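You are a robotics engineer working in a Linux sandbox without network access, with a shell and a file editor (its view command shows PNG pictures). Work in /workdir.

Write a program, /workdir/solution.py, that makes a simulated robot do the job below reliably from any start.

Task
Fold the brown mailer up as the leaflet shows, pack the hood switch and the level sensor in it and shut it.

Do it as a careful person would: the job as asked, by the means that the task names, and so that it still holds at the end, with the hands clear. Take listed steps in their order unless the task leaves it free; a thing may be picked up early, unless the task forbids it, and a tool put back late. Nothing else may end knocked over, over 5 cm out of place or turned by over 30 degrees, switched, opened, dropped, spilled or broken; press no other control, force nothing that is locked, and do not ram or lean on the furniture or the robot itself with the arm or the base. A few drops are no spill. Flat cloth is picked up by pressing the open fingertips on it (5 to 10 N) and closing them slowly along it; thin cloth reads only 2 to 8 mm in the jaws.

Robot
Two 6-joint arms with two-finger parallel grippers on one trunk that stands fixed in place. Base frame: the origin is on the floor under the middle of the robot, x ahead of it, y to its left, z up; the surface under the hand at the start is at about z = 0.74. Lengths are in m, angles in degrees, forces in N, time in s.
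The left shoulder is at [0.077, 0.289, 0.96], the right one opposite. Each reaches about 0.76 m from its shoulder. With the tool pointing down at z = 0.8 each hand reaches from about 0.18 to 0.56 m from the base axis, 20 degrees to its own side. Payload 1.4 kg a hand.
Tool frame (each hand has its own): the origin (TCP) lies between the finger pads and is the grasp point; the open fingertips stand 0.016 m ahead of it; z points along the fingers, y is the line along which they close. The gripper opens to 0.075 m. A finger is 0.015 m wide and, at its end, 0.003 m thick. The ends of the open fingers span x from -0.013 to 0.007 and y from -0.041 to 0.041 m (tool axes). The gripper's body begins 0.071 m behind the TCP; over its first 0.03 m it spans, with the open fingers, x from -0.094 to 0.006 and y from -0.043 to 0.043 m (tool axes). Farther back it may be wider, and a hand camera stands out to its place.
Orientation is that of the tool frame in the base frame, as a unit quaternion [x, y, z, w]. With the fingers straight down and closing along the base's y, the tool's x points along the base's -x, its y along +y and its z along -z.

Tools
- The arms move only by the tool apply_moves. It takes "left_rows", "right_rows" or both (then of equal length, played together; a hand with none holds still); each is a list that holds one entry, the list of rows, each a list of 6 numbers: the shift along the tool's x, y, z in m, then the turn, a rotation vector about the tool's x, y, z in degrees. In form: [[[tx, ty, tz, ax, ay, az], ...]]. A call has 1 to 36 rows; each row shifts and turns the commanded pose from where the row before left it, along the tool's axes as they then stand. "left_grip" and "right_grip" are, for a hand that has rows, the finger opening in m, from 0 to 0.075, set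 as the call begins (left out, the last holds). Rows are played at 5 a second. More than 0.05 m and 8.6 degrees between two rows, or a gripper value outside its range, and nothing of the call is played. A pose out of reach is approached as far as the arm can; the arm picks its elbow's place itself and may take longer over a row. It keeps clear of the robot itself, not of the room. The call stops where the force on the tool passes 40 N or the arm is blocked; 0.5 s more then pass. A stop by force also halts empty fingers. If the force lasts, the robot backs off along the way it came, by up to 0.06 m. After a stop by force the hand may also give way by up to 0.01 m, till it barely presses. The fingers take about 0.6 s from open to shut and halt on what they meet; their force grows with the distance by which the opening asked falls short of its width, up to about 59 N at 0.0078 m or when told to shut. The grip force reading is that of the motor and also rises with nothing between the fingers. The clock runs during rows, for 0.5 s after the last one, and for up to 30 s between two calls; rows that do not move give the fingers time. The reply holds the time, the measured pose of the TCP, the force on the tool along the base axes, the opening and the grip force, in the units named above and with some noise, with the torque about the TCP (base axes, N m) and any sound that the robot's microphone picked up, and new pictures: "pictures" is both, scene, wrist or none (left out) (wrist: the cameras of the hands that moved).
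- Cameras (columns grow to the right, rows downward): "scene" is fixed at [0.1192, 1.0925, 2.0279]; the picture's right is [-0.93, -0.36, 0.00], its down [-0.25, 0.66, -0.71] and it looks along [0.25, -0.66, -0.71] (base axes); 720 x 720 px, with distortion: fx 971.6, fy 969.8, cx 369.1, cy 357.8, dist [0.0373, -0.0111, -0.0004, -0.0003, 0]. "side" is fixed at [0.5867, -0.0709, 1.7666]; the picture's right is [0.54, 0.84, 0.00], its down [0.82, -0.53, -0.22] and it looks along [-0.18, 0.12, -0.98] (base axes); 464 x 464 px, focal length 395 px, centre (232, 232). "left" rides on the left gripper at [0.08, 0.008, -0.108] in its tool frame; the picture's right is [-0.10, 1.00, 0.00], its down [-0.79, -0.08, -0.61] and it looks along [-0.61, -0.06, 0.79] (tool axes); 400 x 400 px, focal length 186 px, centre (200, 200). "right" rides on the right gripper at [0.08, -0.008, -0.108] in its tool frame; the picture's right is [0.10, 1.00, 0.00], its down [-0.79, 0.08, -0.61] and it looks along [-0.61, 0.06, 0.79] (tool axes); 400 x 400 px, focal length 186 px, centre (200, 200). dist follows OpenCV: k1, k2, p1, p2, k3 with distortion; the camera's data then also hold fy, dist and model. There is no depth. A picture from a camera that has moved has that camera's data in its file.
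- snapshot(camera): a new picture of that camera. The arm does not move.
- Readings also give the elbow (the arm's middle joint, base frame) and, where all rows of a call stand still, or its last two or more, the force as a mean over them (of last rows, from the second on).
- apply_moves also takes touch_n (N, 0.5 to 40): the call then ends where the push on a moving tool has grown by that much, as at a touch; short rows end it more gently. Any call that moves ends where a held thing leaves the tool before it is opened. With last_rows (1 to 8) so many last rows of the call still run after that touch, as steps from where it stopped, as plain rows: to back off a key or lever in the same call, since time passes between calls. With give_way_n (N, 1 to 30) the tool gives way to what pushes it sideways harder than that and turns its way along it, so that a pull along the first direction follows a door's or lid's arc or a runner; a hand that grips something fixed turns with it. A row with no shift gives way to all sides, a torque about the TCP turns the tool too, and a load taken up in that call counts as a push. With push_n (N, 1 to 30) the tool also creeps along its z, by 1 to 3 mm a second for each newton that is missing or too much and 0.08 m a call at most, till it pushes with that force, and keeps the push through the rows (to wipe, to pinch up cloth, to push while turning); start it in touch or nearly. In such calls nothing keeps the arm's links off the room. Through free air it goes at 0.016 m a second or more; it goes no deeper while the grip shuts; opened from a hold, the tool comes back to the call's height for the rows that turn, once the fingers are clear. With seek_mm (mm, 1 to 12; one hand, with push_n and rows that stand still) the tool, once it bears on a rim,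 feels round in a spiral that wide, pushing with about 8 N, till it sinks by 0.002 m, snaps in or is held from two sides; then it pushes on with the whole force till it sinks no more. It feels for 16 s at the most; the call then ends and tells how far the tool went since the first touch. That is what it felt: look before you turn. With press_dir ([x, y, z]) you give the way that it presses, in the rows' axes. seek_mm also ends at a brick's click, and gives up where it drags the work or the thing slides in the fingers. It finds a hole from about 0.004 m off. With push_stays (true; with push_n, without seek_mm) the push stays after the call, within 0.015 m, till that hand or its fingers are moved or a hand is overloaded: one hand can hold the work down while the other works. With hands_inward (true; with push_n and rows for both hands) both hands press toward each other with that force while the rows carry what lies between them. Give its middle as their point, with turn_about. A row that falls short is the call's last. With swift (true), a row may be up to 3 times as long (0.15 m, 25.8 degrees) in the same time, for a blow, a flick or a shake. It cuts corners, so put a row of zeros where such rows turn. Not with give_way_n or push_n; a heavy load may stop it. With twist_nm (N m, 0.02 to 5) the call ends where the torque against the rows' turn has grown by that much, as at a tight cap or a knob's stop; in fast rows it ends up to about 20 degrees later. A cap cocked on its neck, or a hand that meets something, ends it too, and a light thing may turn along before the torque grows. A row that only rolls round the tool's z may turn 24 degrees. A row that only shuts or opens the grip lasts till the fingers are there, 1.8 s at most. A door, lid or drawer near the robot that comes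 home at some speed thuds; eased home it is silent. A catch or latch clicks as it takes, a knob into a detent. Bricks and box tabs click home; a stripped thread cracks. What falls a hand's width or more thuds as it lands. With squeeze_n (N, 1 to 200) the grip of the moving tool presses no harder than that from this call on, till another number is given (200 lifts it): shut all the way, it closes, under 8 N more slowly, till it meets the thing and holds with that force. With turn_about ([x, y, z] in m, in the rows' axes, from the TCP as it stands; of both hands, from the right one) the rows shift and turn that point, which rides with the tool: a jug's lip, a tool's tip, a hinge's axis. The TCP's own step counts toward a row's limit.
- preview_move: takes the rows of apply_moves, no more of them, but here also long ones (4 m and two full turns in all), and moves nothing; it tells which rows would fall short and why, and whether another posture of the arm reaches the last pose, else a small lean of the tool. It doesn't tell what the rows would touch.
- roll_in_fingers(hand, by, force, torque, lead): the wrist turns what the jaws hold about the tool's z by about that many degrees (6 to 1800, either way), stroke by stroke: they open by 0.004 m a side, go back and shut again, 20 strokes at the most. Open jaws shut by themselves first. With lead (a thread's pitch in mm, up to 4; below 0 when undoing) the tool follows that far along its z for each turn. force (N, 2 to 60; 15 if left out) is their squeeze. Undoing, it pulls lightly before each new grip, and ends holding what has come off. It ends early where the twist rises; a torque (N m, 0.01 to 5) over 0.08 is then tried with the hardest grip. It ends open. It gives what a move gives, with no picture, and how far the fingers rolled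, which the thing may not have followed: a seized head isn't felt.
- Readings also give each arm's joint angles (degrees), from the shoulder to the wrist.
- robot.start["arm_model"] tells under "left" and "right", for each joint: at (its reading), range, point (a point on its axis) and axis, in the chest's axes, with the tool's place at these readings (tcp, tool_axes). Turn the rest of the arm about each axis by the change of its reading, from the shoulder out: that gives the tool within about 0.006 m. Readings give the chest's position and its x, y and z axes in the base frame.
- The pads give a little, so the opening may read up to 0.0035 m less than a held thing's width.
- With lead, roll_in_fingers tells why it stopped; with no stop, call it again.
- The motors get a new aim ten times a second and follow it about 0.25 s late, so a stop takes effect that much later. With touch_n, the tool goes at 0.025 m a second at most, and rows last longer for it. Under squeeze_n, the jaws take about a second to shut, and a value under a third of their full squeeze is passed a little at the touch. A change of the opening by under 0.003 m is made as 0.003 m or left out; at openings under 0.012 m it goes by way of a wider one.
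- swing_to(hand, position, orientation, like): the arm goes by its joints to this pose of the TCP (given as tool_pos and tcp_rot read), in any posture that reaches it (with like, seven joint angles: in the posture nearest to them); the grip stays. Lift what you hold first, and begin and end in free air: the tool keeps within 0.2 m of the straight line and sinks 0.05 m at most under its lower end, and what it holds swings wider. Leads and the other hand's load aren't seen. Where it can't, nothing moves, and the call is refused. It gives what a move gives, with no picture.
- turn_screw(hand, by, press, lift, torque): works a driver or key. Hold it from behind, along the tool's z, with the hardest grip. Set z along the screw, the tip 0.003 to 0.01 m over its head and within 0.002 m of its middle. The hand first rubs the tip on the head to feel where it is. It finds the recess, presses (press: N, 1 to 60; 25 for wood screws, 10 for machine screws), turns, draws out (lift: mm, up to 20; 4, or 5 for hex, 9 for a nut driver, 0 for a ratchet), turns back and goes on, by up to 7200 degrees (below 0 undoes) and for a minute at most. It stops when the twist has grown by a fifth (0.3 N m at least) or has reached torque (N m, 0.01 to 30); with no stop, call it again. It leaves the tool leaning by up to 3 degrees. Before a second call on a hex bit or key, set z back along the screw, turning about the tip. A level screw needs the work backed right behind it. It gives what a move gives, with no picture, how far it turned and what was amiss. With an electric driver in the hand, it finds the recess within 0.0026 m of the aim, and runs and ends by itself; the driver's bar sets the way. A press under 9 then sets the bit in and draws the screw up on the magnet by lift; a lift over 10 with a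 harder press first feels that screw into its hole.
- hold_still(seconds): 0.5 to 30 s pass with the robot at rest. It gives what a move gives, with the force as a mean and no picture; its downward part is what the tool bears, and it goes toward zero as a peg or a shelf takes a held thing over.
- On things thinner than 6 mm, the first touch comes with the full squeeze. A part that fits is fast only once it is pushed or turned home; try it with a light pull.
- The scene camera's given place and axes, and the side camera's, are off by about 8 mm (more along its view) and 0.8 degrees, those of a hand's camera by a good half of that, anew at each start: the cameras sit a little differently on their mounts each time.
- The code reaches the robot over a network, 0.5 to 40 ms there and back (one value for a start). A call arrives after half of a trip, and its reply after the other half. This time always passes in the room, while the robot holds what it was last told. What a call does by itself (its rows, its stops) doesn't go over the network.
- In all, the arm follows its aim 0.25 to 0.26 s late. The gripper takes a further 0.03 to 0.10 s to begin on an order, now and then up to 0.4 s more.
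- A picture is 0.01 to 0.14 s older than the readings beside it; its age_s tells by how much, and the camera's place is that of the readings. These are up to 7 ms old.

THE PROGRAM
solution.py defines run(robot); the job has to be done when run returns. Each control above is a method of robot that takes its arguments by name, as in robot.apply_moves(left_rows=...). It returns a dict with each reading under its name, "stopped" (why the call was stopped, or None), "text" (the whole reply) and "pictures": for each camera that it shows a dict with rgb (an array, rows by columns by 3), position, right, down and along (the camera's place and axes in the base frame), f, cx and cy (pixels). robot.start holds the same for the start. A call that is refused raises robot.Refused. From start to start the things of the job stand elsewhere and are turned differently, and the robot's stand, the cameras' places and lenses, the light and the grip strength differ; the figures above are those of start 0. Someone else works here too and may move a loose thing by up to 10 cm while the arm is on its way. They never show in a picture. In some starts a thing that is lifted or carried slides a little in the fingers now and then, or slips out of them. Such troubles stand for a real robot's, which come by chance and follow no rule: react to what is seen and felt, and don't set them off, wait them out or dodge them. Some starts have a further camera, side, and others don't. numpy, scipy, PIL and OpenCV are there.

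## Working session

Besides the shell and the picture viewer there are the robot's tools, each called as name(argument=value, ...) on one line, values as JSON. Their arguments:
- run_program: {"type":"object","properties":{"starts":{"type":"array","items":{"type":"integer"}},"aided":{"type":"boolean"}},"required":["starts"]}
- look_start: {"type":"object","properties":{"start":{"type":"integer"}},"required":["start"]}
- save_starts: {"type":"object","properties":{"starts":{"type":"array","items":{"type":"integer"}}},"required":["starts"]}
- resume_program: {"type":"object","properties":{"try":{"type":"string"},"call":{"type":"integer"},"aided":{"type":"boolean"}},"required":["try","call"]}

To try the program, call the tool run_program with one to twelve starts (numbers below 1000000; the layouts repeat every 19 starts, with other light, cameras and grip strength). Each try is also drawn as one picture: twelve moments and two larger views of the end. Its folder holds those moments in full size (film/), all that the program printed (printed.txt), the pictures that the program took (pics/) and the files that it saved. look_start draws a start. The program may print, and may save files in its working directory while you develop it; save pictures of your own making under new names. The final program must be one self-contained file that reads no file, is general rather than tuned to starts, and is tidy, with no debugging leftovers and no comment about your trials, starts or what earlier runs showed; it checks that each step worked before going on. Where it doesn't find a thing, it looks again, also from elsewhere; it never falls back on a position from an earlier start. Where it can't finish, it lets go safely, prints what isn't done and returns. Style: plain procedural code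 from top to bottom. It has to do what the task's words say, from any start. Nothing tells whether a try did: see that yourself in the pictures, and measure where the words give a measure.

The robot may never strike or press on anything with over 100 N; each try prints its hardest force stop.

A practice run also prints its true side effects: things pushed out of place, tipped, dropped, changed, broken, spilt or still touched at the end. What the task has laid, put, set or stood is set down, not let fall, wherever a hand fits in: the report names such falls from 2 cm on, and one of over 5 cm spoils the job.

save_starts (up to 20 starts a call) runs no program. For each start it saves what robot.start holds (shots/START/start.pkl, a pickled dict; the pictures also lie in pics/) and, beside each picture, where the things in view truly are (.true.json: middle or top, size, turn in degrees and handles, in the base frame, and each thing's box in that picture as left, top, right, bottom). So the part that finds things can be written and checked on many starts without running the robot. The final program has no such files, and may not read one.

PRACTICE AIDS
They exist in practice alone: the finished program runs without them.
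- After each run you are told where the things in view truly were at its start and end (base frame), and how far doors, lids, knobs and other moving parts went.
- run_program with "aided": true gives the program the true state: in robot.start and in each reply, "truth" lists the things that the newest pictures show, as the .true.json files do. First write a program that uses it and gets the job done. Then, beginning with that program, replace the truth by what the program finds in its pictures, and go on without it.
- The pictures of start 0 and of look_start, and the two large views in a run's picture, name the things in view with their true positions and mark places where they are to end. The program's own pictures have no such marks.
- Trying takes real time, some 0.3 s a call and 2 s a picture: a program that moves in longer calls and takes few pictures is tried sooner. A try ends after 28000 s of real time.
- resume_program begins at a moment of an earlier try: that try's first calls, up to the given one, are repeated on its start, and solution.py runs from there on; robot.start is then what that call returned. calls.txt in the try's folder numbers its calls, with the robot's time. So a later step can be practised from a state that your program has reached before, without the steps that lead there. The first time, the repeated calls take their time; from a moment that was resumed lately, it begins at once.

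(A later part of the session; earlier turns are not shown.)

```bash
cd /workdir && cat src/50_work.py src/52_look.py src/53_hold.py src/55_plan.py
```

```text
# ---------------------------------------------------------------- moves in the mailer's frame

def grasp(p, z, y, camera, x=0.0):
    return tool_at(np.array(p), facing(z, y, camera), np.array([x, 0, TIP[2]]))


def poke(hand, p, bearing, forward, outward):
    """Shut fingers at p that lean toward the front wall and the hand's own side, the camera on that bearing."""
    z, camera = lean((-X, forward), (Y * SIDE[hand], outward)), np.r_[cs(bearing * SIDE[hand]), 0]
    return grasp(p, z, np.cross(z, camera), camera, TIP[0])


def push(G, force, point=None, torque=0):
    """The pose with a torque and a force that acts at that point, or else at the fingertips."""
    lever = (tf(G, TIP) if point is None else point) - G[:3, 3]
    return G, np.r_[force, np.cross(lever, force) + torque]


def in_room(place):
    G, wrench = place if isinstance(place, tuple) else (place, np.zeros(6))
    return S.M @ G, (wrench.reshape(2, 3) @ S.M[:3, :3].T).ravel()


def travel(hand, *way, width=None):
    """Through free air."""
    move({hand: map(in_room, way)}, width=width, squeeze=None if width is None else 200)


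def go(hand, *way, step=0.012, angle=6, rest=1, width=None, squeeze=None):
    """At the work."""
    move({hand: map(in_room, way)}, step, angle, rest, width, squeeze)


def local(hand):
    return inv(S.M) @ tool(hand)


def drawn_back(G, distance):
    return G @ pose(-Z * distance)


def compliance(hand, tip):
    """How far this point of the tool gives way to each N."""
    J = jacobian(hand, joints(hand))
    J = S.M[:3, :3].T @ (J[:3] + np.cross(J[3:].T, tool(hand)[:3, :3] @ tip).T)
    return J / STIFFNESS @ J.T


def press(hand, G, width, force, point, high):
    travel(hand, pose(Z * (high + 0.04)) @ G, pose(Z * high) @ G, width=width)
    go(hand, pose(Z * 0.003) @ G)
    go(hand, *[push(pose(-Z * 0.001) @ G, -f * Z, point) for f in (2, force)], step=0.002)


def pinch(hand, what, rows=2):
    grip(hand, 0, rows)
    if opening(hand) > 0.005:
        grip(hand)
    if not 0.0012 < opening(hand) < 0.007:
        raise Trouble('the %s hand did not get hold of the %s' % (hand, what))
# ---------------------------------------------------------------- looking

def watch_pose(hand, from_front=False):
    if from_front:
        return poke(hand, [-0.04, SIDE[hand] * 0.115, 0.21], 150, 20, 14)
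    return poke(hand, [-0.02, SIDE[hand] * 0.17, 0.16], 100, 5, 35)


def views_of(free, twice):
    """Pictures of both hands, the free ones from beside the mailer and, if asked, from its front too."""
    views = []
    for from_front in (True, False)[not twice:]:
        if free:
            move({hand: [S.M @ watch_pose(hand, from_front)] for hand in free}, rest=2, width=0.075, squeeze=200)
        views += [snap(hand) for hand in (free if from_front else HANDS)]
    return views


def look(*free, changed=(), twice=False):
    """Measures the mailer's place and its hinges, above all those that were just changed."""
    expected = S.M, S.angles
    if measure_mailer(views_of(free, twice), changed) < 0.55:
        S.M, S.angles = expected
        if measure_mailer(views_of(free, True), changed) < 0.45:
            S.M, S.angles = expected
            raise Trouble('the mailer does not look as it should')


def expect(name, least):
    if S.angles[name] < least:
        raise Trouble('the hinge "%s" stands at only %.0f degrees' % (name, S.angles[name]))


def measure_mailer(views, changed):
    """Fits the mailer where it should be and, if that fits poorly, wherever else it shows."""
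    expected, fits = (S.M, S.angles), []
    for spread in (None, (0.03, 0.03, 12), (0.15, 0.15, 40)):
        S.M, S.angles = expected
        views = [develop(view) for view in views]
        if spread:
            S.M = find_mailer(views, spread)
        fit(views, dict.fromkeys(changed, 10), (16, 11, 8, 5))
        for name in changed:
            S.angles = {**S.angles, name: scan(views, name)}
        share = fit(views, {}, (8, 5, 3, 3))
        fits.append((agreement(views, S.angles), share, S.M, S.angles))
        if share > 0.72:
            break
    _, share, S.M, S.angles = max(fits, key=lambda found: found[0])
    return share


def aimed(hand, x, y, z, inward, forward):
    return pose([x, SIDE[hand] * y, z], turn(Z, -SIDE[hand] * inward) @ turn(Y, -forward) @ DOWN)


def tour(stations):
    """Pictures of both hands from each pair of poses."""
    views = []
    for poses in stations:
        move({hand: [T] for hand, T in zip(HANDS, poses)}, rest=2, width=0.075, squeeze=200)
        views += [snap(hand) for hand in HANDS]
    return views


def survey():
    """Finds the blank, the table, the leaflet and the parts, and learns how the arms and their cameras are off."""
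    S.brown, S.angles, S.fixed, views = {}, dict.fromkeys(NAMES, 0.0), {'base'}, []
    for stations in (((0.26, 0.2, 0.98, 0, 0), (0.32, 0.16, 1.04, 0, 25), (0.31, 0.36, 1.0, -20, 18)),
                     ((0.33, 0.3, 1.0, 40, 10), (0.4, 0.2, 1.02, 20, 25))):
        views = learn_brown(views + tour([[aimed(hand, *station) for hand in HANDS] for station in stations]))
        for hand in HANDS:
            adjust(hand, 0 * USUAL_ERRORS)
            seat_camera(hand, [develop(view) for view in views if view.camera == hand])
        S.M = on_table(0.36, 0.0, 0)
        S.M = find_mailer([develop(view) for view in views[:4] + views[6:]], (0.2, 0.3, 70))
        share = calibrate(views, (45, 35, 25, 18, 12, 8, 5, 3))
        S.table = find_table([develop(view) for view in views])
        S.leaflet, plain = find_leaflet(views)
        if share > 0.7 and plain > 1.5:
            S.part = {name: max([spot_part(name, view) for view in views], key=lambda find: find[0])[1] for name in PARTS}
            return
    raise Trouble('the mailer and its leaflet were not found')


def calibrate_close():
    """Calibrates again in postures like those of the work."""
    stations = []
    for u, v, z, *angles in ((0.02, 0.16, 0.11, 110, 0, 10), (0, 0.17, 0.14, 90, 0, 38), (-0.04, 0.14, 0.1, 135, 28, 38),
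                             (-0.06, 0.13, 0.13, 180, 28, 5), (-0.02, 0.12, 0.11, 210, 10, 35)):
        options = [[S.M @ poke(hand, [u + ahead, SIDE[hand] * v, z], *angles) for hand in HANDS]
                   for ahead in (0, 0.04, 0.08)]
        stations += [poses for poses in options if min(map(ease, HANDS, poses)) > 15][:1]
    if calibrate(tour(stations), (20, 12, 8, 5, 3, 3)) < 0.7:
        raise Trouble('the flat mailer does not show clearly')
# ---------------------------------------------------------------- holding the mailer

def over_lid(hand, outward):
    """Tool axes on the flat blank that point from the tuck flap to the base and close across the card."""
    return facing(-X - Y * SIDE[hand] * np.tan(np.radians(outward)), Z, Y * SIDE[hand])


def lid_grasp(hand, a, outward=64):
    G = tool_at(np.array([0.124, SIDE[hand] * 0.066, MID]), over_lid(hand, outward), TIP * Z)
    return panel('back', {'back': a}) @ G


def beside_lid(hand, a):
    return pose([0, SIDE[hand] * 0.07, 0.015]) @ lid_grasp(hand, a, 54)


def side_grasp(hand):
    return grasp([-0.025, SIDE[hand] * 0.0847, 0.043], lean((-X, 48)), Y, -X, TIP[0])


def holding(hand):
    return [(hand, lid_grasp(hand, 88)), (hand, beside_lid(hand, 88))]


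def holding_side(hand):
    return [(hand, side_grasp(hand)), (hand, pose([-0.02, 0, 0.04]) @ side_grasp(hand))]


def lid_borne(hand, force, a):
    """The hand on the lid sets the back wall to that angle and bears the mailer down."""
    return push(lid_grasp(hand, a), -force * (Z + X / 9), np.array([0.049, SIDE[hand] * 0.035, 0.067]))


def side_borne(hand, force):
    return push(side_grasp(hand), -force * Z, np.array([-0.015, SIDE[hand] * 0.055, 0]))


def hold_lid(hand):
    travel(hand, beside_lid(hand, S.angles['back']), width=0.06)
    S.holds[hand] = 'lid'
    go(hand, lid_grasp(hand, S.angles['back']), step=0.015)
    pinch(hand, 'lid', 3)
    S.angles[hand + ' wing'] = -3


def hold_side(hand):
    G = side_grasp(hand)
    travel(hand, pose([0, SIDE[hand] * 0.05, 0.06]) @ G, pose(Z * 0.04) @ G, width=0.034)
    S.holds[hand] = 'side'
    go(hand, G)
    grip(hand, 0, 3, 30)
    if not 0.006 < opening(hand) < 0.014:
        raise Trouble('the %s hand did not get hold of the side wall' % hand)


def release(hand):
    """Lets go of the mailer and draws the hand clear of it."""
    held, S.holds[hand] = S.holds[hand], None
    if held is None:
        return
    go(hand, local(hand), rest=0)
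    let_go(hand, 0.05 if held == 'lid' else 0.026)
    if held == 'lid':
        go(hand, beside_lid(hand, S.angles['back']), step=0.025, rest=0)
    else:
        go(hand, *[pose([-0.008, SIDE[hand] * v, z]) @ local(hand) for v, z in ((0, 0.038), (0.12, 0.06))],
           step=0.025, rest=0)
# ---------------------------------------------------------------- where the work is done

FLOOR = block((-0.049, 0.049), (-0.088, 0.088), (0,))


def trunk_room(points):
    """How far points keep from the shelf on the robot's trunk and from its shoulders."""
    x, y, z = np.moveaxis(points, -1, 0)
    return np.minimum(np.maximum(x - 0.165, z - 0.86), np.hypot(x - LINKS[0, 0], abs(y) - LINKS[0, 1]) - 0.08)


def ease(hand, T):
    """How freely the hand takes each pose, in degrees to the joints' stops and mm to what stands about."""
    corners = np.vstack(hand_blocks(0.03)) @ np.swapaxes(T[..., :3, :3], -1, -2) + T[..., None, :3, 3]
    room = np.minimum(trunk_room(corners) - 0.005, leaflet_room(corners))
    return np.minimum(spare(reading_for(hand, T)), room.min(-1) * 1000)


def corners_of(angles):
    return np.vstack([tf(panel(name, angles), OUTLINES[name]) for name in NAMES])


def softest(scores):
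    return -3 * np.logaddexp.reduce(-np.array(scores) / 3)


def best_place(work):
    """Where the mailer best stands for this (hand, pose) list, how good that is, and how good its present place."""
    corners, here = corners_of(S.angles), spot_of(S.M)

    def score(tries):
        return softest(
            [ease(hand, on_table(*tries.T) @ G) for hand, G in work]
            + [leaflet_room(placed(here + part * (tries - here), corners)).min(1) * 1000 + 22 - 14 * part
               for part in (0.3, 0.65, 1)]
            + [table_room(placed(tries, FLOOR)).min(1) * 1000 + 12, 26 - np.linalg.norm((tries - [0.39, 0, 0]) * [60, 50, 0.25], axis=1)])

    best, good = search(score, (0.38, 0, 0), (0.14, 0.17, 45), 2000)
    return on_table(*best), good, score(here[None])[0]


def drag(target):
    """Slides the flat blank under the fingertips of both hands."""
    def spot(hand, M, u, z):
        return tool_at(tf(M, [u, 0.108 * SIDE[hand], CARD + z]), turn(Z, -60 * SIDE[hand]) @ turn(Y, -15) @ DOWN)

    start, end = S.M, moved(S.M, 1.1 * gap(target, S.M))
    u = max((0, 0.075, 0.15) if max(S.angles.values()) < 8 else (0,),
            key=lambda u: min([12] + [ease(hand, spot(hand, M, u, 0)) for hand in HANDS for M in (start, end)]))
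    move({hand: [spot(hand, start, u, z) for z in (0.09, 0.04)] for hand in HANDS}, width=0, squeeze=200)
    move({hand: [spot(hand, start, u, 0.003)] for hand in HANDS}, 0.012, rest=1)
    ways = {}
    for hand in HANDS:
        track = [spot(hand, M, u, -0.001) for M in [start] + between(start, end, 0.005, 3)]
        ways[hand] = [push(track[0], -f * Z) for f in (2, 4, 6, 8, 8)] + [
            push(B, 3.2 * unit((B - A)[:3, 3]) - 8 * Z) for A, B in zip(track, track[1:])]
    move(ways, rest=1)
    move({hand: [tool(hand), pose(Z * 0.05) @ tool(hand)] for hand in HANDS}, 0.03)
    S.M = target


def lay_out():
    """Brings the blank to where its back wall can be raised, and tells by which hand."""
    look(*HANDS)
    plans = {hand: best_place(back_work(hand)) for hand in HANDS}
    hand = max(HANDS, key=lambda hand: plans[hand][1] - 20 * np.linalg.norm(gap(plans[hand][0], S.M)[:3]))
    slide(back_work(hand), 2.5)
    calibrate_close()
    return hand


def slide(work, slack):
    """Drags the blank until its place is, within this slack, the best for the work."""
    for _ in range(4):
        target, best, now = best_place(work)
        if now > best - slack:
            break
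        drag(target)
        look(*HANDS)


def carry(hand, G, work):
    """The hand that holds the mailer at G sets it where the work is best done."""
    target, best, now = best_place(work)
    if now < best - 2:
        move({hand: [pose(Z * 0.002) @ tool(hand), target @ pose(Z * 0.002) @ G, target @ G]}, 0.015, 4, 1)
        S.M = target


def steady(hand, how, work, force=12):
    """The other hand holds the mailer down by its lid or its side wall, where this hand's work is best done."""
    holder = OTHER[hand]
    if S.holds[holder] != how or S.holds[hand]:
        release(hand)
        release(holder)
        look(*HANDS)
        if how == 'lid':
            hold_lid(holder)
        else:
            hold_side(holder)
    borne = lid_borne(holder, force, 91 if 'back' in S.fixed else 88) if how == 'lid' else side_borne(holder, force)
    carry(holder, borne[0], work)
    go(holder, borne)
    S.angles['back'] = max(S.angles['back'], 88)
    look(hand)
```

```bash
cd /workdir && cat src/60_walls.py src/65_sides.py
```

```text
# ---------------------------------------------------------------- the back and the front wall

KEEP = 0.61


def tipped(a):
    return about(*HINGES['base'], a)


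def ear_lifter(side, a):
    """One fingertip on the back wall and one beyond its ear, turned about the first; and that point."""
    out = Y * SIDE[side]
    p = X * 0.073 + out * 0.078 + Z * 0.002
    return about(p, np.cross(out, Z), a) @ grasp(p + out * 0.027, lean((-X, 8)), out, -X, 0.004), p


def wall_lifter(hand, a):
    """One fingertip on the side wall and one behind the raised ear, turned about the back wall's hinge."""
    out = Y * SIDE[hand]
    hinge = HINGES['back'][0] + out * 0.0992
    return about(hinge, -Y, a - 1.5) @ grasp(hinge + [0.0275, 0, 0.0006], lean((out, 8)), X, out, 0.0048), hinge


def ear_grasp(hand, wall, a, ear):
    away, out, name = PANELS[wall][1], Y * SIDE[hand], '%s %s ear' % (hand, wall)
    G = grasp(away * 0.069 + out * 0.117 + Z * MID, -away - 1.3 * out, Z, out)
    return panel(name, {wall: a, name: ear}) @ G


def ear_give(a):
    """The ear is bent outward as its wall goes over, which keeps the hand off the side wall."""
    return np.interp(a, [88, 120, 145, 153], [0, -12, -21, -32])


def bend_work(hand):
    G = ear_grasp(hand, 'back', 42, 26)
    return ([(hand, G), (hand, pose(Z * 0.03) @ drawn_back(G, 0.05)), (hand, ear_grasp(hand, 'back', 155, -30))]
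            + holding(OTHER[hand]))


def back_work(hand):
    """Levering the wall turns the blank a little."""
    return ([(OTHER[hand], ear_lifter(hand, a)[0]) for a in (0, 38)] + [(hand, wall_lifter(hand, a)[0]) for a in (0, 48)]
            + [(who, pose(R=turn(Z, -3 * SIDE[hand])) @ G) for who, G in bend_work(hand)])


def front_work(hand):
    return ([(OTHER[hand], tipped(a) @ lid_grasp(OTHER[hand], 85)) for a in (0, 30)]
            + [(hand, tipped(b) @ ear_grasp(hand, 'front', a - b, ear_give(a))) for a, b in ((48, 30), (70, 0), (155, 0))])


def lift_ear(side):
    """Catches the edge of the flat back ear with the far hand and bends it up a little."""
    hand, out = OTHER[side], Y * SIDE[side]
    G, p = ear_lifter(side, -2)

    def lifting(a):
        return push(ear_lifter(side, a)[0], -24 * Z - 5 * out, p, np.cross(out, Z) * np.clip(a / 100, 0, 0.1))

    press(hand, G, 0.066, 24, p, 0.02)
    go(hand, lifting(-2), rest=5, width=0.02, squeeze=11)
    go(hand, *map(lifting, np.linspace(3, 36, 8)), angle=1.8, rest=0)
    let_go(hand, opening(hand) + 0.016)
    go(hand, pose(Z * 0.015 + out * 0.004) @ ear_lifter(side, 29)[0], pose(Z * 0.06) @ ear_lifter(side, 12)[0],
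       step=0.025, rest=0)
    S.angles[side + ' back ear'] = 14


def lift_back(hand):
    """Levers the back wall through the first stiffness of its crease, by the rear edge of the raised ear."""
    G, hinge = wall_lifter(hand, 0)

    def lifting(a, torque):
        return push(wall_lifter(hand, a)[0], -10 * Z, hinge, -Y * torque)

    press(hand, G, 0.069, 4, hinge, 0.035)
    grip(hand, 0.02, 4, 25)
    go(hand, *[lifting(a, min(0.38, a * 0.032)) for a in range(0, 49, 6)], angle=3.1, rest=0)
    wait(4)
    go(hand, lifting(25, 0), angle=4)
    let_go(hand, 0.06)
    go(hand, drawn_back(local(hand), 0.05), step=0.025, rest=0)
    S.angles['back'] = 22


def pinch_ear(hand, wall, start, ear, tilt, width):
    """Takes the ear by its faces, the hand turned as if the wall and the ear had risen to these angles."""
    G = tipped(tilt) @ ear_grasp(hand, wall, start - tilt, ear)
    now = tipped(tilt) @ ear_grasp(hand, wall, S.angles[wall], S.angles['%s %s ear' % (hand, wall)])
    G[:3, 3] += (tf(now, TIP) - tf(G, TIP)) * (1 if tilt else 0.5)
    travel(hand, pose(Z * 0.03) @ drawn_back(G, 0.05), drawn_back(G, 0.04), width=width)
    go(hand, G)
    pinch(hand, wall + ' ear')
    S.angles['%s %s ear' % (hand, wall)] = ear


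def bend(hand, wall, start, tilt, top=151):
    """Bends the wall by its ear far past upright, since the card springs back, and eases it back again."""
    name, away = '%s %s ear' % (hand, wall), PANELS[wall][1]
    first, ear, rest = S.angles[wall], S.angles[name], KEEP * (top - 10)
    hinge, axis = HINGES[wall][0] + Y * SIDE[hand] * 0.085, HINGES[wall][1]

    def bent(a, ear, tilt, torque):
        down = 7 * min(1, torque / 0.3) * (1 - tilt / 45) + max(0, torque - 0.38) * 25
        return push(tipped(tilt) @ ear_grasp(hand, wall, a - tilt, ear), -down * Z, hinge, axis * torque)

    def need(a):
        return np.clip(0.03 * (a - first), 0, 0.38) + np.interp(a, [134, 146], [0, 0.2])

    def rising(a):
        return bent(a, ear_give(a) + np.interp(a, [start, max(100, start + 5)], [ear, 0]),
                    np.interp(a, [start, start + 22], [tilt, 0]), need(a))

    go(hand, *map(rising, np.linspace(start, top, 28)), step=0.025, rest=3)
    aim = top
    for _ in range(3):
        face = local(hand)[:3, 1] * ear_grasp(hand, wall, 0, 0)[2, 1]
        short = top - np.degrees(np.arctan2(-face @ away, face[2])) % 360
        if short < 1:
            break
        aim += min(short, 5)
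        go(hand, rising(aim), rest=3)
    wait(5)
    go(hand, *[bent(a, min(-8, ear_give(a)), 0, need(top) * (a - rest) / (top - rest))
               for a in np.linspace(top, rest, 9)[1:]], step=0.025, angle=8)
    let_go(hand, 0.028)
    go(hand, drawn_back(local(hand), 0.04), pose(Z * 0.03) @ drawn_back(local(hand), 0.08), step=0.025, rest=0)
    S.angles.update({wall: rest, name: -5, '%s %s ear' % (OTHER[hand], wall): -11})


def raise_back(hand):
    ear = hand + ' back ear'
    if S.angles['back'] < 12:
        slide(back_work(hand), 6)
        if S.angles[ear] < 10:
            park(hand)
            lift_ear(hand)
            travel(OTHER[hand], watch_pose(OTHER[hand]))
            look(*HANDS, changed=[ear])
            expect(ear, 7)
        lift_back(hand)
        look(hand, changed=['back'])
        expect('back', 12)
    if S.angles['back'] < 70:
        if min(ease(who, S.M @ G) for who, G in bend_work(hand)) < 4:
            slide(bend_work(hand), 5)
        start = max(42, S.angles['back'])
        pinch_ear(hand, 'back', start, np.interp(start, [42, 70], [26, 10]), 0, 0.04)
        bend(hand, 'back', start, 0)
        S.angles[hand + ' wing'] = -24
        look(hand, changed=['back', hand + ' wing'])
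        expect('back', 70)


def raise_front(hand):
    """The hand on the lid tips the mailer, so that the other can take the flat front wall by an ear."""
    holder, back, tilt = OTHER[hand], S.angles['back'], 0

    def tipping(a):
        return push(tipped(a) @ lid_grasp(holder, back), -3 * Z, X * 0.049)

    if S.angles['front'] > 70:
        return
    steady(hand, 'lid', front_work(hand), 8)
    if S.angles['front'] < 30:
        go(holder, *map(tipping, (0, 10, 20, 30)), step=0.025, angle=5)
        S.angles.update(base=22, back=back - 7)
        look(changed=['base'])
        expect('base', 12)
        tilt = S.angles['base']
    start = max(48, S.angles['front'])
    pinch_ear(hand, 'front', start, 0, tilt, 0.05)
    go(holder, *[tipping(a) for a in (20, 10) if tilt], lid_borne(holder, 14, back + 2), step=0.025)
    S.angles.update(base=0, back=back + 5)
    bend(hand, 'front', start, tilt)
    look(hand, changed=['front'])
    expect('front', 70)
# ---------------------------------------------------------------- the ears and the side walls

def ear_pusher(hand, wall, a):
    """The fingertips on the outer face of an ear that is folded so far, and the way that they push."""
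    B = panel('%s %s ear' % (hand, wall), {wall: min(S.angles[wall], 89), '%s %s ear' % (hand, wall): a})
    if wall == 'front':
        p = [-0.063, SIDE[hand] * 0.121, -0.003]
        stance = [np.interp(a, [0, 60, 110, 165], angles)
                  for angles in ((245, 215, 210, 210), (35, 22, 15, -3), (28, 39, 45, 45))]
    else:
        p = [np.interp(a, [60, 140], [0.072, 0.066]), SIDE[hand] * 0.117, -0.003]
        stance = 225, np.interp(a, [0, 110], [7, 40]), 48
    return poke(hand, tf(B, p), *stance), B[:3, 2]


def side_pose(hand, v, z, outward, forward=38, width=0.0):
    """The tip of the inner finger at that distance from the middle and that height."""
    R = turn(X, -SIDE[hand] * outward) @ turn(Y, -forward) @ DOWN
    return tool_at(np.array([-0.003, SIDE[hand] * v, z]), R, TIP - Y * SIDE[hand] * width / 2)


def deep_pose(hand, z, width, forward=52):
    """The jaws astride the side wall near the back, the outer finger on the wall."""
    return pose(X * 0.032) @ side_pose(hand, 0.0902 - width, z, 0, forward, width)


def side_work(hand):
    return (holding('left') + holding('right')
            + [(hand, ear_pusher(hand, wall, a)[0]) for wall in ('front', 'back') for a in (-25, 60, 110, 165)]
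            + [(hand, side_pose(hand, *place)) for place in ((0.22, 0.007, 60, 15), (0.133, 0.08, 43))]
            + [(hand, deep_pose(hand, 0.01, 0.01))])


def push_ear(hand, wall, top=165):
    """Pushes the ear inward, nearly flat against its wall, so that it stays at a right angle."""
    name = '%s %s ear' % (hand, wall)
    first = S.angles[name]

    def pushing(a, share=1):
        G, way = ear_pusher(hand, wall, a)
        return push(G, way * share * np.clip(0.2 * (a - first), 0, 2.2))

    G = ear_pusher(hand, wall, first - 25)[0]
    off = unit(Y * SIDE[hand] + Z * (wall == 'front' or first > 30))
    travel(hand, pose(off * 0.05 + Z * 0.05) @ G, width=0)
    go(hand, pose(off * 0.035) @ G, G, step=0.015, rest=0)
    go(hand, *map(pushing, np.linspace(first - 15, top, 15)), step=0.007, rest=10)
    G = ear_pusher(hand, wall, 75)[0]
    go(hand, *[pushing(a, (a - 85) / (top - 85)) for a in np.linspace(top, 85, 5)[1:]], G, drawn_back(G, 0.08),
       step=0.02, rest=0)
    S.angles[name] = 92


def fold_ears(hand):
    steady(hand, 'lid', side_work(hand))
    for wall in ('front', 'back'):
        name = '%s %s ear' % (hand, wall)
        if S.angles[name] < 75:
            push_ear(hand, wall)
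            look(hand, changed=[name], twice=True)
            expect(name, 75)


def catch_side(hand):
    """Stands up again a side wall that is creased but has sprung open."""
    def outside(v, z, outward):
        return side_pose(hand, v, z, outward, 38, -0.056)

    travel(hand, outside(0.18, 0.07, 50), width=0.056)
    go(hand, outside(0.15, 0.022, 50), outside(0.115, 0.024, 50), push(outside(0.091, 0.034, 45), -3 * Y * SIDE[hand]))
    go(hand, push(outside(0.091, 0.036, 0), -2 * Y * SIDE[hand] - 2 * Z), step=0.008, rest=0)


def get_under_side(hand):
    """The other hand lifts the mailer and sets the side wall down on this hand's fingertips."""
    holder, out = OTHER[hand], Y * SIDE[hand]
    H, G = lid_grasp(holder, S.angles['back'] - 4), side_pose(hand, 0.18, 0.007, 60, 15)
    go(holder, H, pose(Z * 0.025) @ H, step=0.01)
    travel(hand, pose(out * 0.05 + Z * 0.05) @ G, width=0)
    go(hand, pose(out * 0.04 + Z * 0.002) @ G, G, step=0.015)
    go(holder, H, lid_borne(holder, 3, 87), lid_borne(holder, 18, 87), step=0.01)
    S.angles.update({name: max(S.angles[name], a) for name, a in zip(side_hinges(hand), (7, 4, 4))})


def roll_side(hand):
    """Raises the side wall and creases its top flat onto the ears, so that its spring will drive the tab down."""
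    for angles, width in (((15, 30, 45), 0), ((65, 78, 90), 0.052)):
        go(hand, *[side_push(hand, *([0.0882, MID] + 0.09 * cs(a)), np.interp(a, [20, 90], [60, 30]),
                             np.interp(a, [10, 60], [15, 38]), width, 1, a) for a in angles], rest=0, width=width)
    go(hand, *[side_push(hand, *([0.085, 0.057] + radius * cs(90 + a)), max(0, 30 - a / 3), 38, 0.052, 3, min(175, 90 + a))
               for a, radius in ((15, 0.032), (35, 0.028), (60, 0.023), (90, 0.023), (122, 0.032))], step=0.008, rest=0)


def close_side(hand):
    """Closes the jaws low down on the doubled wall, so that its tab slides over the base to the slot."""
    for width, z, force in ((0.038, 0.024, 1.5), (0.029, 0.017, 1.5), (0.019, 0.014, 0), (0.003, 0.014, 0)):
        go(hand, push(deep_pose(hand, z, max(width, 0.009), 44), -force * Z), step=0.008, rest=3, width=width)
        if tf(local(hand), TIP)[2] > z + 0.022:
            raise Trouble('the %s side wall does not roll over' % hand)


def press_front(hand, top=95):
    """Pushes the front wall inward with the fingertips, so that it comes to rest more upright."""
    first = S.angles['front']

    def pushing(a, force):
        B = panel('front', {'front': a})
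        return push(poke(hand, tf(B, [-0.092, SIDE[hand] * 0.045, -0.003]), 100, np.interp(a, [80, 150], [38, 25]), 22),
                    force * (B[:3, 2] - 0.3 * Z))

    G = pushing(first - 25, 0)[0]
    travel(hand, drawn_back(G, 0.07), width=0)
    go(hand, G, step=0.015, rest=0)
    go(hand, pushing(first, 0), pushing(top, 6.5), step=0.006, rest=0)
    wait(6)
    go(hand, pushing(85, 0), G, drawn_back(G, 0.07), rest=0)
    S.angles['front'] = 87


def side_push(hand, v, z, outward, forward, width, force, a=180):
    """The same with a push; its angle is counted from upward toward the middle."""
    return push(side_pose(hand, v, z, outward, forward, width), turn(X, SIDE[hand] * a) @ Z * force,
                np.array([-0.003, SIDE[hand] * v, z]))


def lock_side(hand, clicks):
    """The jaws loosely keep the tab over its slot while the palm presses on the wall's top until the tab clicks."""
    G = deep_pose(hand, 0.013, 0.0095)
    go(hand, pose(Z * 0.006) @ G, step=0.004, rest=4, width=0.014)
    for width in (0.0094, 0.0088, 0.0102, 0.008):
        grip(hand, width, 4)
        for force in (10, 16, 21, 26):
            go(hand, push(G, -force * Z, tf(G, PALM)), step=0.003, rest=2)
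            if S.reply[hand + '_contact_force'][2] > (18 if S.clicks > clicks else 28):
                break
        go(hand, local(hand))
        go(hand, pose(Z * 0.006) @ G, step=0.004, rest=4, width=0.014)
        if S.clicks > clicks:
            break
    let_go(hand, 0.026)
    go(hand, side_pose(hand, 0.086, 0.07, 0), step=0.02, rest=0)


def side_hinges(hand):
    return [hand + ' outer', hand + ' top', hand + ' inner']


def fold_side(hand):
    holder, (outer, top, inner) = OTHER[hand], side_hinges(hand)
    clicks, stood = S.clicks, S.angles[outer] > 83
    steady(hand, 'lid', side_work(hand))
    if S.angles['front'] < 84:
        press_front(hand)
        look(hand, changed=['front'])
    if S.angles[top] + S.angles[inner] < 60:
        get_under_side(hand)
        look()
        go(holder, lid_borne(holder, 18, 87))
        roll_side(hand)
    else:
        go(holder, lid_borne(holder, 18, 87))
        catch_side(hand)
    S.angles.update({outer: 90, top: 90, inner: 90})
    close_side(hand)
    lock_side(hand, clicks)
    look(hand, changed=[outer])
    expect(outer, 83)
    if S.clicks == clicks and not stood:
        raise Trouble('the tab of the %s side wall has not clicked' % hand)
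    locked = {outer: 89.5, top: 90.5, inner: 89, hand + ' front ear': 89.5, hand + ' back ear': 89.5, 'front': 89.5, 'back': 91}
    S.angles.update(locked)
    S.fixed.update(locked)
```

```bash
cd /workdir && cat src/70_parts.py src/75_lid.py src/90_run.py; cat b.sh build.py
```

```text
# ---------------------------------------------------------------- the two parts

# name: the width that the jaws read, and the turn of the grip from the long axis
PARTS = {'hood switch': (0.0295, 0), 'level sensor': (0.0464, 28)}
PACK_LEAN = 36


def homeward(hand, p):
    return (LINKS[0] * [1, SIDE[hand], 1] - p) * [1, 1, 0]


def nearer_hand(p):
    return HANDS[int(p[1] < 0)]


def find_part(name):
    """Looks from close above, first where the part was last seen and then ever farther from there."""
    last = S.part[name][:3, 3]
    places = [last] + sorted(block((0.32, 0.52), (-0.5, -0.24, 0.24, 0.5), (TABLE,)),
                             key=lambda p: np.linalg.norm(p - last))
    for p in places:
        for _ in range(2):
            hand = nearer_hand(p)
            home = homeward(hand, p)
            slant = np.interp(np.linalg.norm(home), [0.3, 0.6], [0, 35])
            park(OTHER[hand])
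            move({hand: [drawn_back(grasp(p, lean((unit(home), slant)), np.cross(Z, home), home), 0.14)]},
                 rest=2, width=0.075, squeeze=200)
            plain, T = spot_part(name, develop(snap(hand)))
            if plain < 0.3:
                break
            if np.linalg.norm(T[:3, 3] - p) < 0.06 and plain > 0.45:
                S.part[name] = T
                return T
            p = T[:3, 3]
    raise Trouble('the %s was not found' % name)


def part_grasp(bearing, slant):
    """In the frame of the part's label."""
    toward = np.r_[cs(bearing), 0]
    return grasp(Z * 0.003 - toward * slant / 7000, lean((toward, slant)), np.cross(Z, toward), toward, 0.002)


def best_grasp(name, hand, T, slants):
    options = [part_grasp(end + way * PARTS[name][1], slant) for slant in slants for end in (0, 180) for way in (1, -1)]
    eases = [np.minimum(np.minimum(ease(hand, T @ G), ease(hand, T @ pose(Z * 0.08) @ G)), 25) for G in options]
    return np.array(options)[np.argmax(eases, 0)], np.max(eases, 0)


def rake(hand, p):
    """Draws a part that lies too far off nearer, with the fingertips behind it."""
    home = unit(homeward(hand, p))
    G = grasp(p - home * 0.055 + Z * 0.004, lean((home, 33)), np.cross(Z, home), home, 0.007)
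    move({hand: [pose(Z * 0.05) @ G]}, width=0.02, squeeze=200)
    move({hand: [G, pose(home * 0.11) @ G, pose(home * 0.1 + Z * 0.06) @ G]}, 0.012)


def holds(hand, name):
    return -0.005 < opening(hand) - PARTS[name][0] < 0.009


def pick(name, slants):
    """Takes hold of the part where it lies; tells with which hand, and the grasp."""
    for _ in range(5):
        T = find_part(name)
        hand = nearer_hand(T[:3, 3])
        G, easy = best_grasp(name, hand, T, slants)
        if easy < 8:
            rake(hand, T[:3, 3])
            continue
        move({hand: [T @ pose(Z * 0.05) @ G]})
        move({hand: [T @ G]}, 0.015, rest=1)
        grip(hand, 0, 5, 30)
        if holds(hand, name):
            return hand, G
        let_go(hand, 0.075)
        move({hand: [T @ pose(Z * 0.07) @ G]})
    raise Trouble('the %s could not be picked up' % name)


def set_aside(name):
    """Moves the part out of the way of the blank and the hands, to where it is easily picked up later."""
    for _ in range(3):
        if abs(find_part(name)[1, 3]) > 0.42:
            break
        hand, G = pick(name, (0, 20, PACK_LEAN))
        T = S.part[name]

        def score(tries):
            there = on_table(*tries.T)
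            return softest([ease(hand, there @ G), best_grasp(name, hand, there, (PACK_LEAN,))[1],
                            table_room(there[:, :3, 3]) * 250, (abs(tries[:, 1]) - 0.4) * 400])

        there = on_table(*search(score, (0.42, SIDE[hand] * 0.44, spot_of(T)[2]), (0.1, 0.04, 60), 500)[0])
        move({hand: [T @ pose(Z * 0.012) @ G, there @ pose(Z * 0.012) @ G, there @ G]}, 0.02, rest=1)
        if holds(hand, name):
            S.part[name] = there
        let_go(hand, 0.075)
        move({hand: [there @ pose(Z * 0.07) @ G]})


def pack(name):
    """Sets the part down in the mailer, beside whatever lies there already."""
    work = [(hand, over_floor(SIDE[hand] * 0.035, z)) for hand in HANDS for z in (0, 0.08)]
    if min(ease(hand, S.M @ G) for hand, G in work) < 4:
        steady('left', 'lid', work + holding('right'))
    for hand in HANDS:
        release(hand)
    before = S.packed
    hand, G = pick(name, (PACK_LEAN,))
    v = SIDE[hand] * 0.033 if not len(before) else np.clip(before.mean() - np.copysign(0.064, before.mean()), -0.038, 0.038)
    beside = pose(-X * 0.02) @ over_floor(SIDE[hand] * 0.18, 0.012)
    look(OTHER[hand])
    S.holds[hand] = 'part'
    go(hand, inv(S.M) @ S.part[name] @ pose(Z * 0.012) @ G, beside, step=0.025)
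    if holds(hand, name):
        go(hand, pose(Z * 0.066) @ beside, over_floor(v, 0.078), step=0.03)
        look()
    if holds(hand, name):
        go(hand, over_floor(v, 0.07), over_floor(v, 0))
    S.part[name] = pose(tool(hand)[:3, 3] * [1, 1, 0] + Z * TABLE)
    S.holds[hand] = None
    let_go(hand, opening(hand) + 0.012)
    go(hand, pose([-0.004, 0, 0.09]) @ local(hand), step=0.025, rest=0)
    S.packed = labels_inside(hand)
    if len(S.packed) < len(before) + 130:
        S.packed = before
        raise Trouble('the %s is not in the mailer' % name)


def over_floor(v, z):
    return pose([-0.002 - z / 20, v, CARD + z]) @ part_grasp(180, PACK_LEAN)


def labels_inside(hand):
    """Looks into the mailer; tells how far to the left each pale patch of 2 by 2 mm on its floor lies."""
    park(OTHER[hand])
    go(hand, poke(hand, [-0.025, -SIDE[hand] * 0.03, 0.12], 100, 12, 5), step=0.04, angle=8, rest=2, width=0.075)
    view = snap(hand)
    measure_mailer([view], ())
    floor = table_grid(np.arange(-0.04, 0.04, 0.002), np.arange(-0.07, 0.07, 0.002), 0.019 - TABLE)
    hue, light, clear = [sample(layer, pixels(view, tf(S.M, floor))) for layer in (view.hue, view.light, view.clear)]
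    return floor[(hue < S.brown[hand] - 0.2) & (light > np.percentile(light, 30)) & (clear > 0.5), 1]
# ---------------------------------------------------------------- the lid

def flap_grasp(hand, name, a):
    u, v, outward = (0.214, 0.025, 38) if name == 'tuck' else (0.15, 0.094, 55)
    return panel_at(name, a) @ tool_at(np.array([u, SIDE[hand] * v, MID]), over_lid(hand, outward), TIP * Z)


def astride(hand, name, beyond, inside, width):
    """The open jaws over a flap's hinge, the front fingertip so far beyond it and inside the lid; and that tip."""
    tuck = name == 'tuck'
    R = over_lid(hand, 38 if tuck else 74)
    tip = finger(R, Z, width, 0.004 * tuck)
    hinge = HINGES[name][0] + (Y * SIDE[hand] * 0.03 if tuck else X * 0.15)
    return panel('lid', S.angles) @ tool_at(hinge + PANELS[name][1] * beyond + Z * inside, R, tip), tip


def on_flap(hand, name, a, radius, width=0.046):
    """The front fingertip on the outer face of a flap that is folded so far."""
    c, s = cs(a)
    return astride(hand, name, radius * c + 0.0015 * s, radius * s - 0.0045 * max(c, 0), width)


def ridge_pose(hand, a, width, lag):
    """The jaws over the tuck flap's hinge, the rear fingertip on the lid, the tool turned less than the lid."""
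    L = panel_at('lid', a)
    R = turn(Y, lag) @ L[:3, :3] @ over_lid(hand, 38)
    tip = finger(R, -L[:3, 2], width)
    return tool_at(tf(L, [0.1825, SIDE[hand] * 0.03, 0]), R, tip), tip


def flap_work(hand, name):
    return [(hand, flap_grasp(hand, name, a)) for a in (0, 55)] + [
        (hand, on_flap(hand, name, a, 0.04)[0]) for a in (0, 170)]


def first_flaps_work(hand):
    return flap_work(hand, 'tuck') + flap_work(hand, hand + ' wing') + holding(OTHER[hand]) + holding_side(hand)


def last_flaps_work(hand):
    return (flap_work(hand, hand + ' wing') + holding_side(OTHER[hand])
            + [(hand, ridge_pose(hand, a, 0.03, lag)[0]) for a, lag in ((0, 0), (54, 0), (70, 16), (90, 90))])


def crack(hand, name):
    """Takes the flap by its faces and bends it through the first stiffness of its crease."""
    first = S.angles[name]
    if first > 15:
        return
    G = flap_grasp(hand, name, first)
    torque = panel('lid', S.angles)[:3, :3] @ HINGES[name][1] * (0.18 if name == 'tuck' else 0.1)
    travel(hand, pose(Y * SIDE[hand] * 0.04) @ drawn_back(G, 0.07), drawn_back(G, 0.055), width=0.04)
    go(hand, G, step=0.015)
    pinch(hand, name)
    go(hand, *[push(flap_grasp(hand, name, a), 0 * Z, torque=torque) for a in np.linspace(first, 55, 10)[1:]], angle=8)
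    go(hand, *[flap_grasp(hand, name, a) for a in (47, 38, 30)], angle=8.4, rest=0)
    let_go(hand, 0.025, 1)
    go(hand, drawn_back(flap_grasp(hand, name, 30), 0.06), step=0.025, rest=0)
    S.angles[name] = 25
    look(hand, changed=[name])
    expect(name, 15)


def sweep(hand, name, radius, force):
    """Folds the flap past a right angle with the front fingertip, pushing harder wherever that falls behind."""
    first, extra = S.angles[name], np.zeros(3)
    travel(hand, on_flap(hand, name, first, 0.07)[0], on_flap(hand, name, first - 18, 0.066)[0], width=0.046)
    go(hand, *[on_flap(hand, name, first - a, radius)[0] for a in (22, 3)], rest=0)
    for a in np.arange(118, first + 10, -18)[::-1]:
        G, tip = on_flap(hand, name, a, radius)
        way = panel_at(name, a)[:3, 2]
        go(hand, push(G, way * np.interp(a, [35, 60], [0, force]) + extra, tf(G, tip)), step=0.008)
        extra += 0.6 * np.linalg.solve(compliance(hand, tip), tf(G, tip) - tf(local(hand), tip))


def fold_tuck(hand):
    """The tuck flap is creased only a little: its spring is what keeps the lid shut."""
    if S.angles['tuck'] > 50:
        return
    steady(hand, 'lid', first_flaps_work(hand))
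    crack(hand, 'tuck')
    sweep(hand, 'tuck', 0.038, 3)
    G = astride(hand, 'tuck', 0.06, 0.02, 0.046)[0]
    go(hand, *[on_flap(hand, 'tuck', a, 0.038)[0] for a in (90, 60)], G, pose(Y * SIDE[hand] * 0.13) @ G,
       step=0.02, rest=0)
    S.angles['tuck'] = 62
    look(hand, changed=['tuck'])
    expect('tuck', 50)


def fold_wing(hand):
    """Sweeps the wing in and nips it nearly flat against the lid, so that it stays at a right angle."""
    name = hand + ' wing'
    if S.angles[name] > 85:
        return
    if S.angles[OTHER[hand] + ' wing'] < 15:
        steady(hand, 'lid', first_flaps_work(hand))
    else:
        steady(hand, 'side', last_flaps_work(hand))
    crack(hand, name)
    sweep(hand, name, 0.034, 2.2)
    for deep, width, force in ((0.02, 0.034, 1.5), (0.023, 0.025, 1.1), (0.025, 0.016, 0.7), (0.025, 0.011, 0)):
        G, tip = astride(hand, name, -deep, width - 0.003, width)
        go(hand, push(G, -Y * SIDE[hand] * force, tf(G, tip)), step=0.008, width=width)
    wait(0.5)
    go(hand, *[astride(hand, name, *place)[0]
               for place in ((-0.022, 0.03, 0.04), (-0.01, 0.05, 0.062), (0.035, 0.05, 0.062))], rest=0, width=0.062)
    S.angles[name] = 90
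    look(hand, changed=[name], twice=True)
    expect(name, 85)


def shut_lid(hand):
    """One finger keeps the tuck flap folded under while the other brings the lid down."""
    if S.angles['lid'] > 84:
        return
    steady(hand, 'side', last_flaps_work(hand), 8)
    lid, tuck, extra = S.angles['lid'], S.angles['tuck'], 0

    def folding(a, down):
        G, tip = on_flap(hand, 'tuck', a, 0.034, 0.044)
        return push(G, -Z * down, tf(G, tip))

    def closing(a, width, lag, down, forward=0):
        G, tip = ridge_pose(hand, a, width, lag)
        return push(G, -Z * down - X * forward, tf(G, tip * [1, min(1, a / 30 - 1), 1]))

    def missing(G, tip):
        return (tf(local(hand), tip)[2] - tf(G, tip)[2]) / compliance(hand, tip)[2, 2]

    G = folding(tuck - 12, 0)[0]
    travel(hand, pose(Y * SIDE[hand] * 0.05 + Z * 0.04) @ G, pose(Z * 0.025) @ G, width=0.044)
    go(hand, G, *map(folding, np.linspace(tuck, 115, 5), np.linspace(0, 1.2, 5)), step=0.008)
    down = 1.2 + 0.8 * missing(*on_flap(hand, 'tuck', 115, 0.034, 0.044))
    go(hand, folding(118, down))
    go(hand, closing(lid, 0.031, 0, down), rest=2, width=0.031)
    go(hand, *[closing(a, 0.031, 0, 1.4, f) for a, f in ((5, 1), (10, 2), (15, 2), (18, 1), (20, 0.3))], step=0.008)
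    release(OTHER[hand])
    S.angles['lid'] = 50
    for a in (30, 39, 47, 54, 60, 65, 68, 69):
        lag, width = max(0, a - 56), 0.031 if a < 54 else 0.026
        go(hand, closing(a, width, lag, 1 + a / 35 + extra), step=0.008, width=width if a == 54 else None)
        extra += 0.5 * missing(*ridge_pose(hand, a, width, lag))
    for a, lag, down in ((72, 50, 3), (82, 72, 3.5), (90, 90, 4), (90, 90, 8), (90, 90, 12)):
        go(hand, closing(a, 0.042, lag, down + min(extra, 4)), step=0.006, rest=2, width=0.042)
    wait(5)
    G = ridge_pose(hand, 88, 0.042, 88)[0]
    go(hand, G, pose(Z * 0.01) @ G, pose(Z * 0.06) @ G)
    S.angles.update(lid=90, tuck=90)
    wait(4)
    look(*HANDS, changed=['lid'])
    expect('lid', 84)
# ---------------------------------------------------------------- the job

def back_off(hand):
    """Sets down or lets go of whatever the hand has, and draws the hand clear."""
    T = tool(hand)
    if S.holds[hand] == 'part':
        S.holds[hand] = None
        move({hand: [pose(Z * (TABLE + 0.006 - tf(T, TIP)[2])) @ T]}, 0.012, rest=1)
    if S.holds[hand]:
        release(hand)
    else:
        T = tool(hand)
        move({hand: [T]})
        let_go(hand, opening(hand) + 0.02)
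        if T[2, 3] < TABLE + 0.2:
            move({hand: [pose(Z * 0.01) @ drawn_back(T, 0.035), pose(Z * 0.06) @ drawn_back(T, 0.05)]}, 0.02)


def clear_hands():
    for hand in sorted(HANDS, key=lambda hand: S.holds[hand] in ('lid', 'side')):
        for way_out in (back_off, back_off, park):
            try:
                way_out(hand)
                break
            except Trouble as trouble:
                print('the %s hand is hindered: %s' % (hand, trouble))


def insist(step, *what, hinges=()):
    """Does a step; if that fails, the hands back off, look how the mailer and these hinges stand, and try again."""
    for tries_left in (4, 3, 2, 1, 0):
        try:
            if tries_left < 4 and step is not survey:
                S.angles['base'] = 0
                look(*HANDS, changed=2 * list(hinges), twice=True)
            return step(*what)
        except Trouble as trouble:
            if not tries_left:
                raise
            print('trying again, since', trouble)
            clear_hands()


def fold_mailer():
    for name in PARTS:
        insist(set_aside, name)
    first = insist(lay_out)
    insist(raise_back, first, hinges=['back', first + ' back ear'])
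    insist(raise_front, first, hinges=['back', 'front', first + ' front ear'])
    for hand in (first, OTHER[first]):
        insist(fold_ears, hand, hinges=[hand + ' front ear', hand + ' back ear'])
    for hand in (OTHER[first], first):
        insist(fold_side, hand, hinges=side_hinges(hand))


def shut_mailer():
    first = OTHER[nearer_hand(S.M[:3, 3])]
    insist(fold_tuck, first, hinges=['lid', 'tuck'])
    for hand in (first, OTHER[first]):
        insist(fold_wing, hand, hinges=['lid', hand + ' wing'])
    insist(shut_lid, OTHER[first], hinges=['lid', 'tuck'])


def run(robot):
    begin(robot)
    undone = ['folding the mailer'] + ['packing the ' + name for name in PARTS] + ['shutting the mailer']
    try:
        insist(survey)
        fold_mailer()
        undone.pop(0)
        S.packed = np.zeros(0)
        for name in PARTS:
            insist(pack, name)
            undone.pop(0)
        shut_mailer()
        print('The mailer is folded, packed and shut.')
    except Trouble as trouble:
        clear_hands()
        print('Not done: %s, since %s.' % (', '.join(undone), trouble))
#!/bin/bash
# b.sh [run/stage] [trace names] [last stage] [python]
cd /workdir
{ echo "TRACE='$2'.split()"; [ -n "$1" ] && echo "FROM='${1%/*}/st/${1##*/}'"; [ -n "$3" ] && echo "LAST='$3'"; echo "$4"; } > /tmp/cfg.py
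python build.py dev/m1.py /tmp/cfg.py && python -c "
import pickle,sys,solution
if '$1': print('resume call',pickle.load(open('runs/${1%/*}/st/${1##*/}.pkl','rb'))[1])"
"""python build.py            -> final solution.py
   python build.py dev/x.py   -> solution.py with dev hooks and that main"""
import sys,glob
parts=[open(f).read().rstrip('\n') for f in sorted(glob.glob('/workdir/src/[0-9]*.py'))]
final='\n\n\n'.join(parts)+'\n'
open('/workdir/dev/prog.py','w').write(final)
if len(sys.argv)>1 and sys.argv[1]=='lib': sys.exit()
extra=''.join('\n\n'+open(f).read() for f in (['/workdir/dev/hooks.py']+sys.argv[1:] if len(sys.argv)>1 else []))
open('/workdir/solution.py','w').write(final+extra)
```

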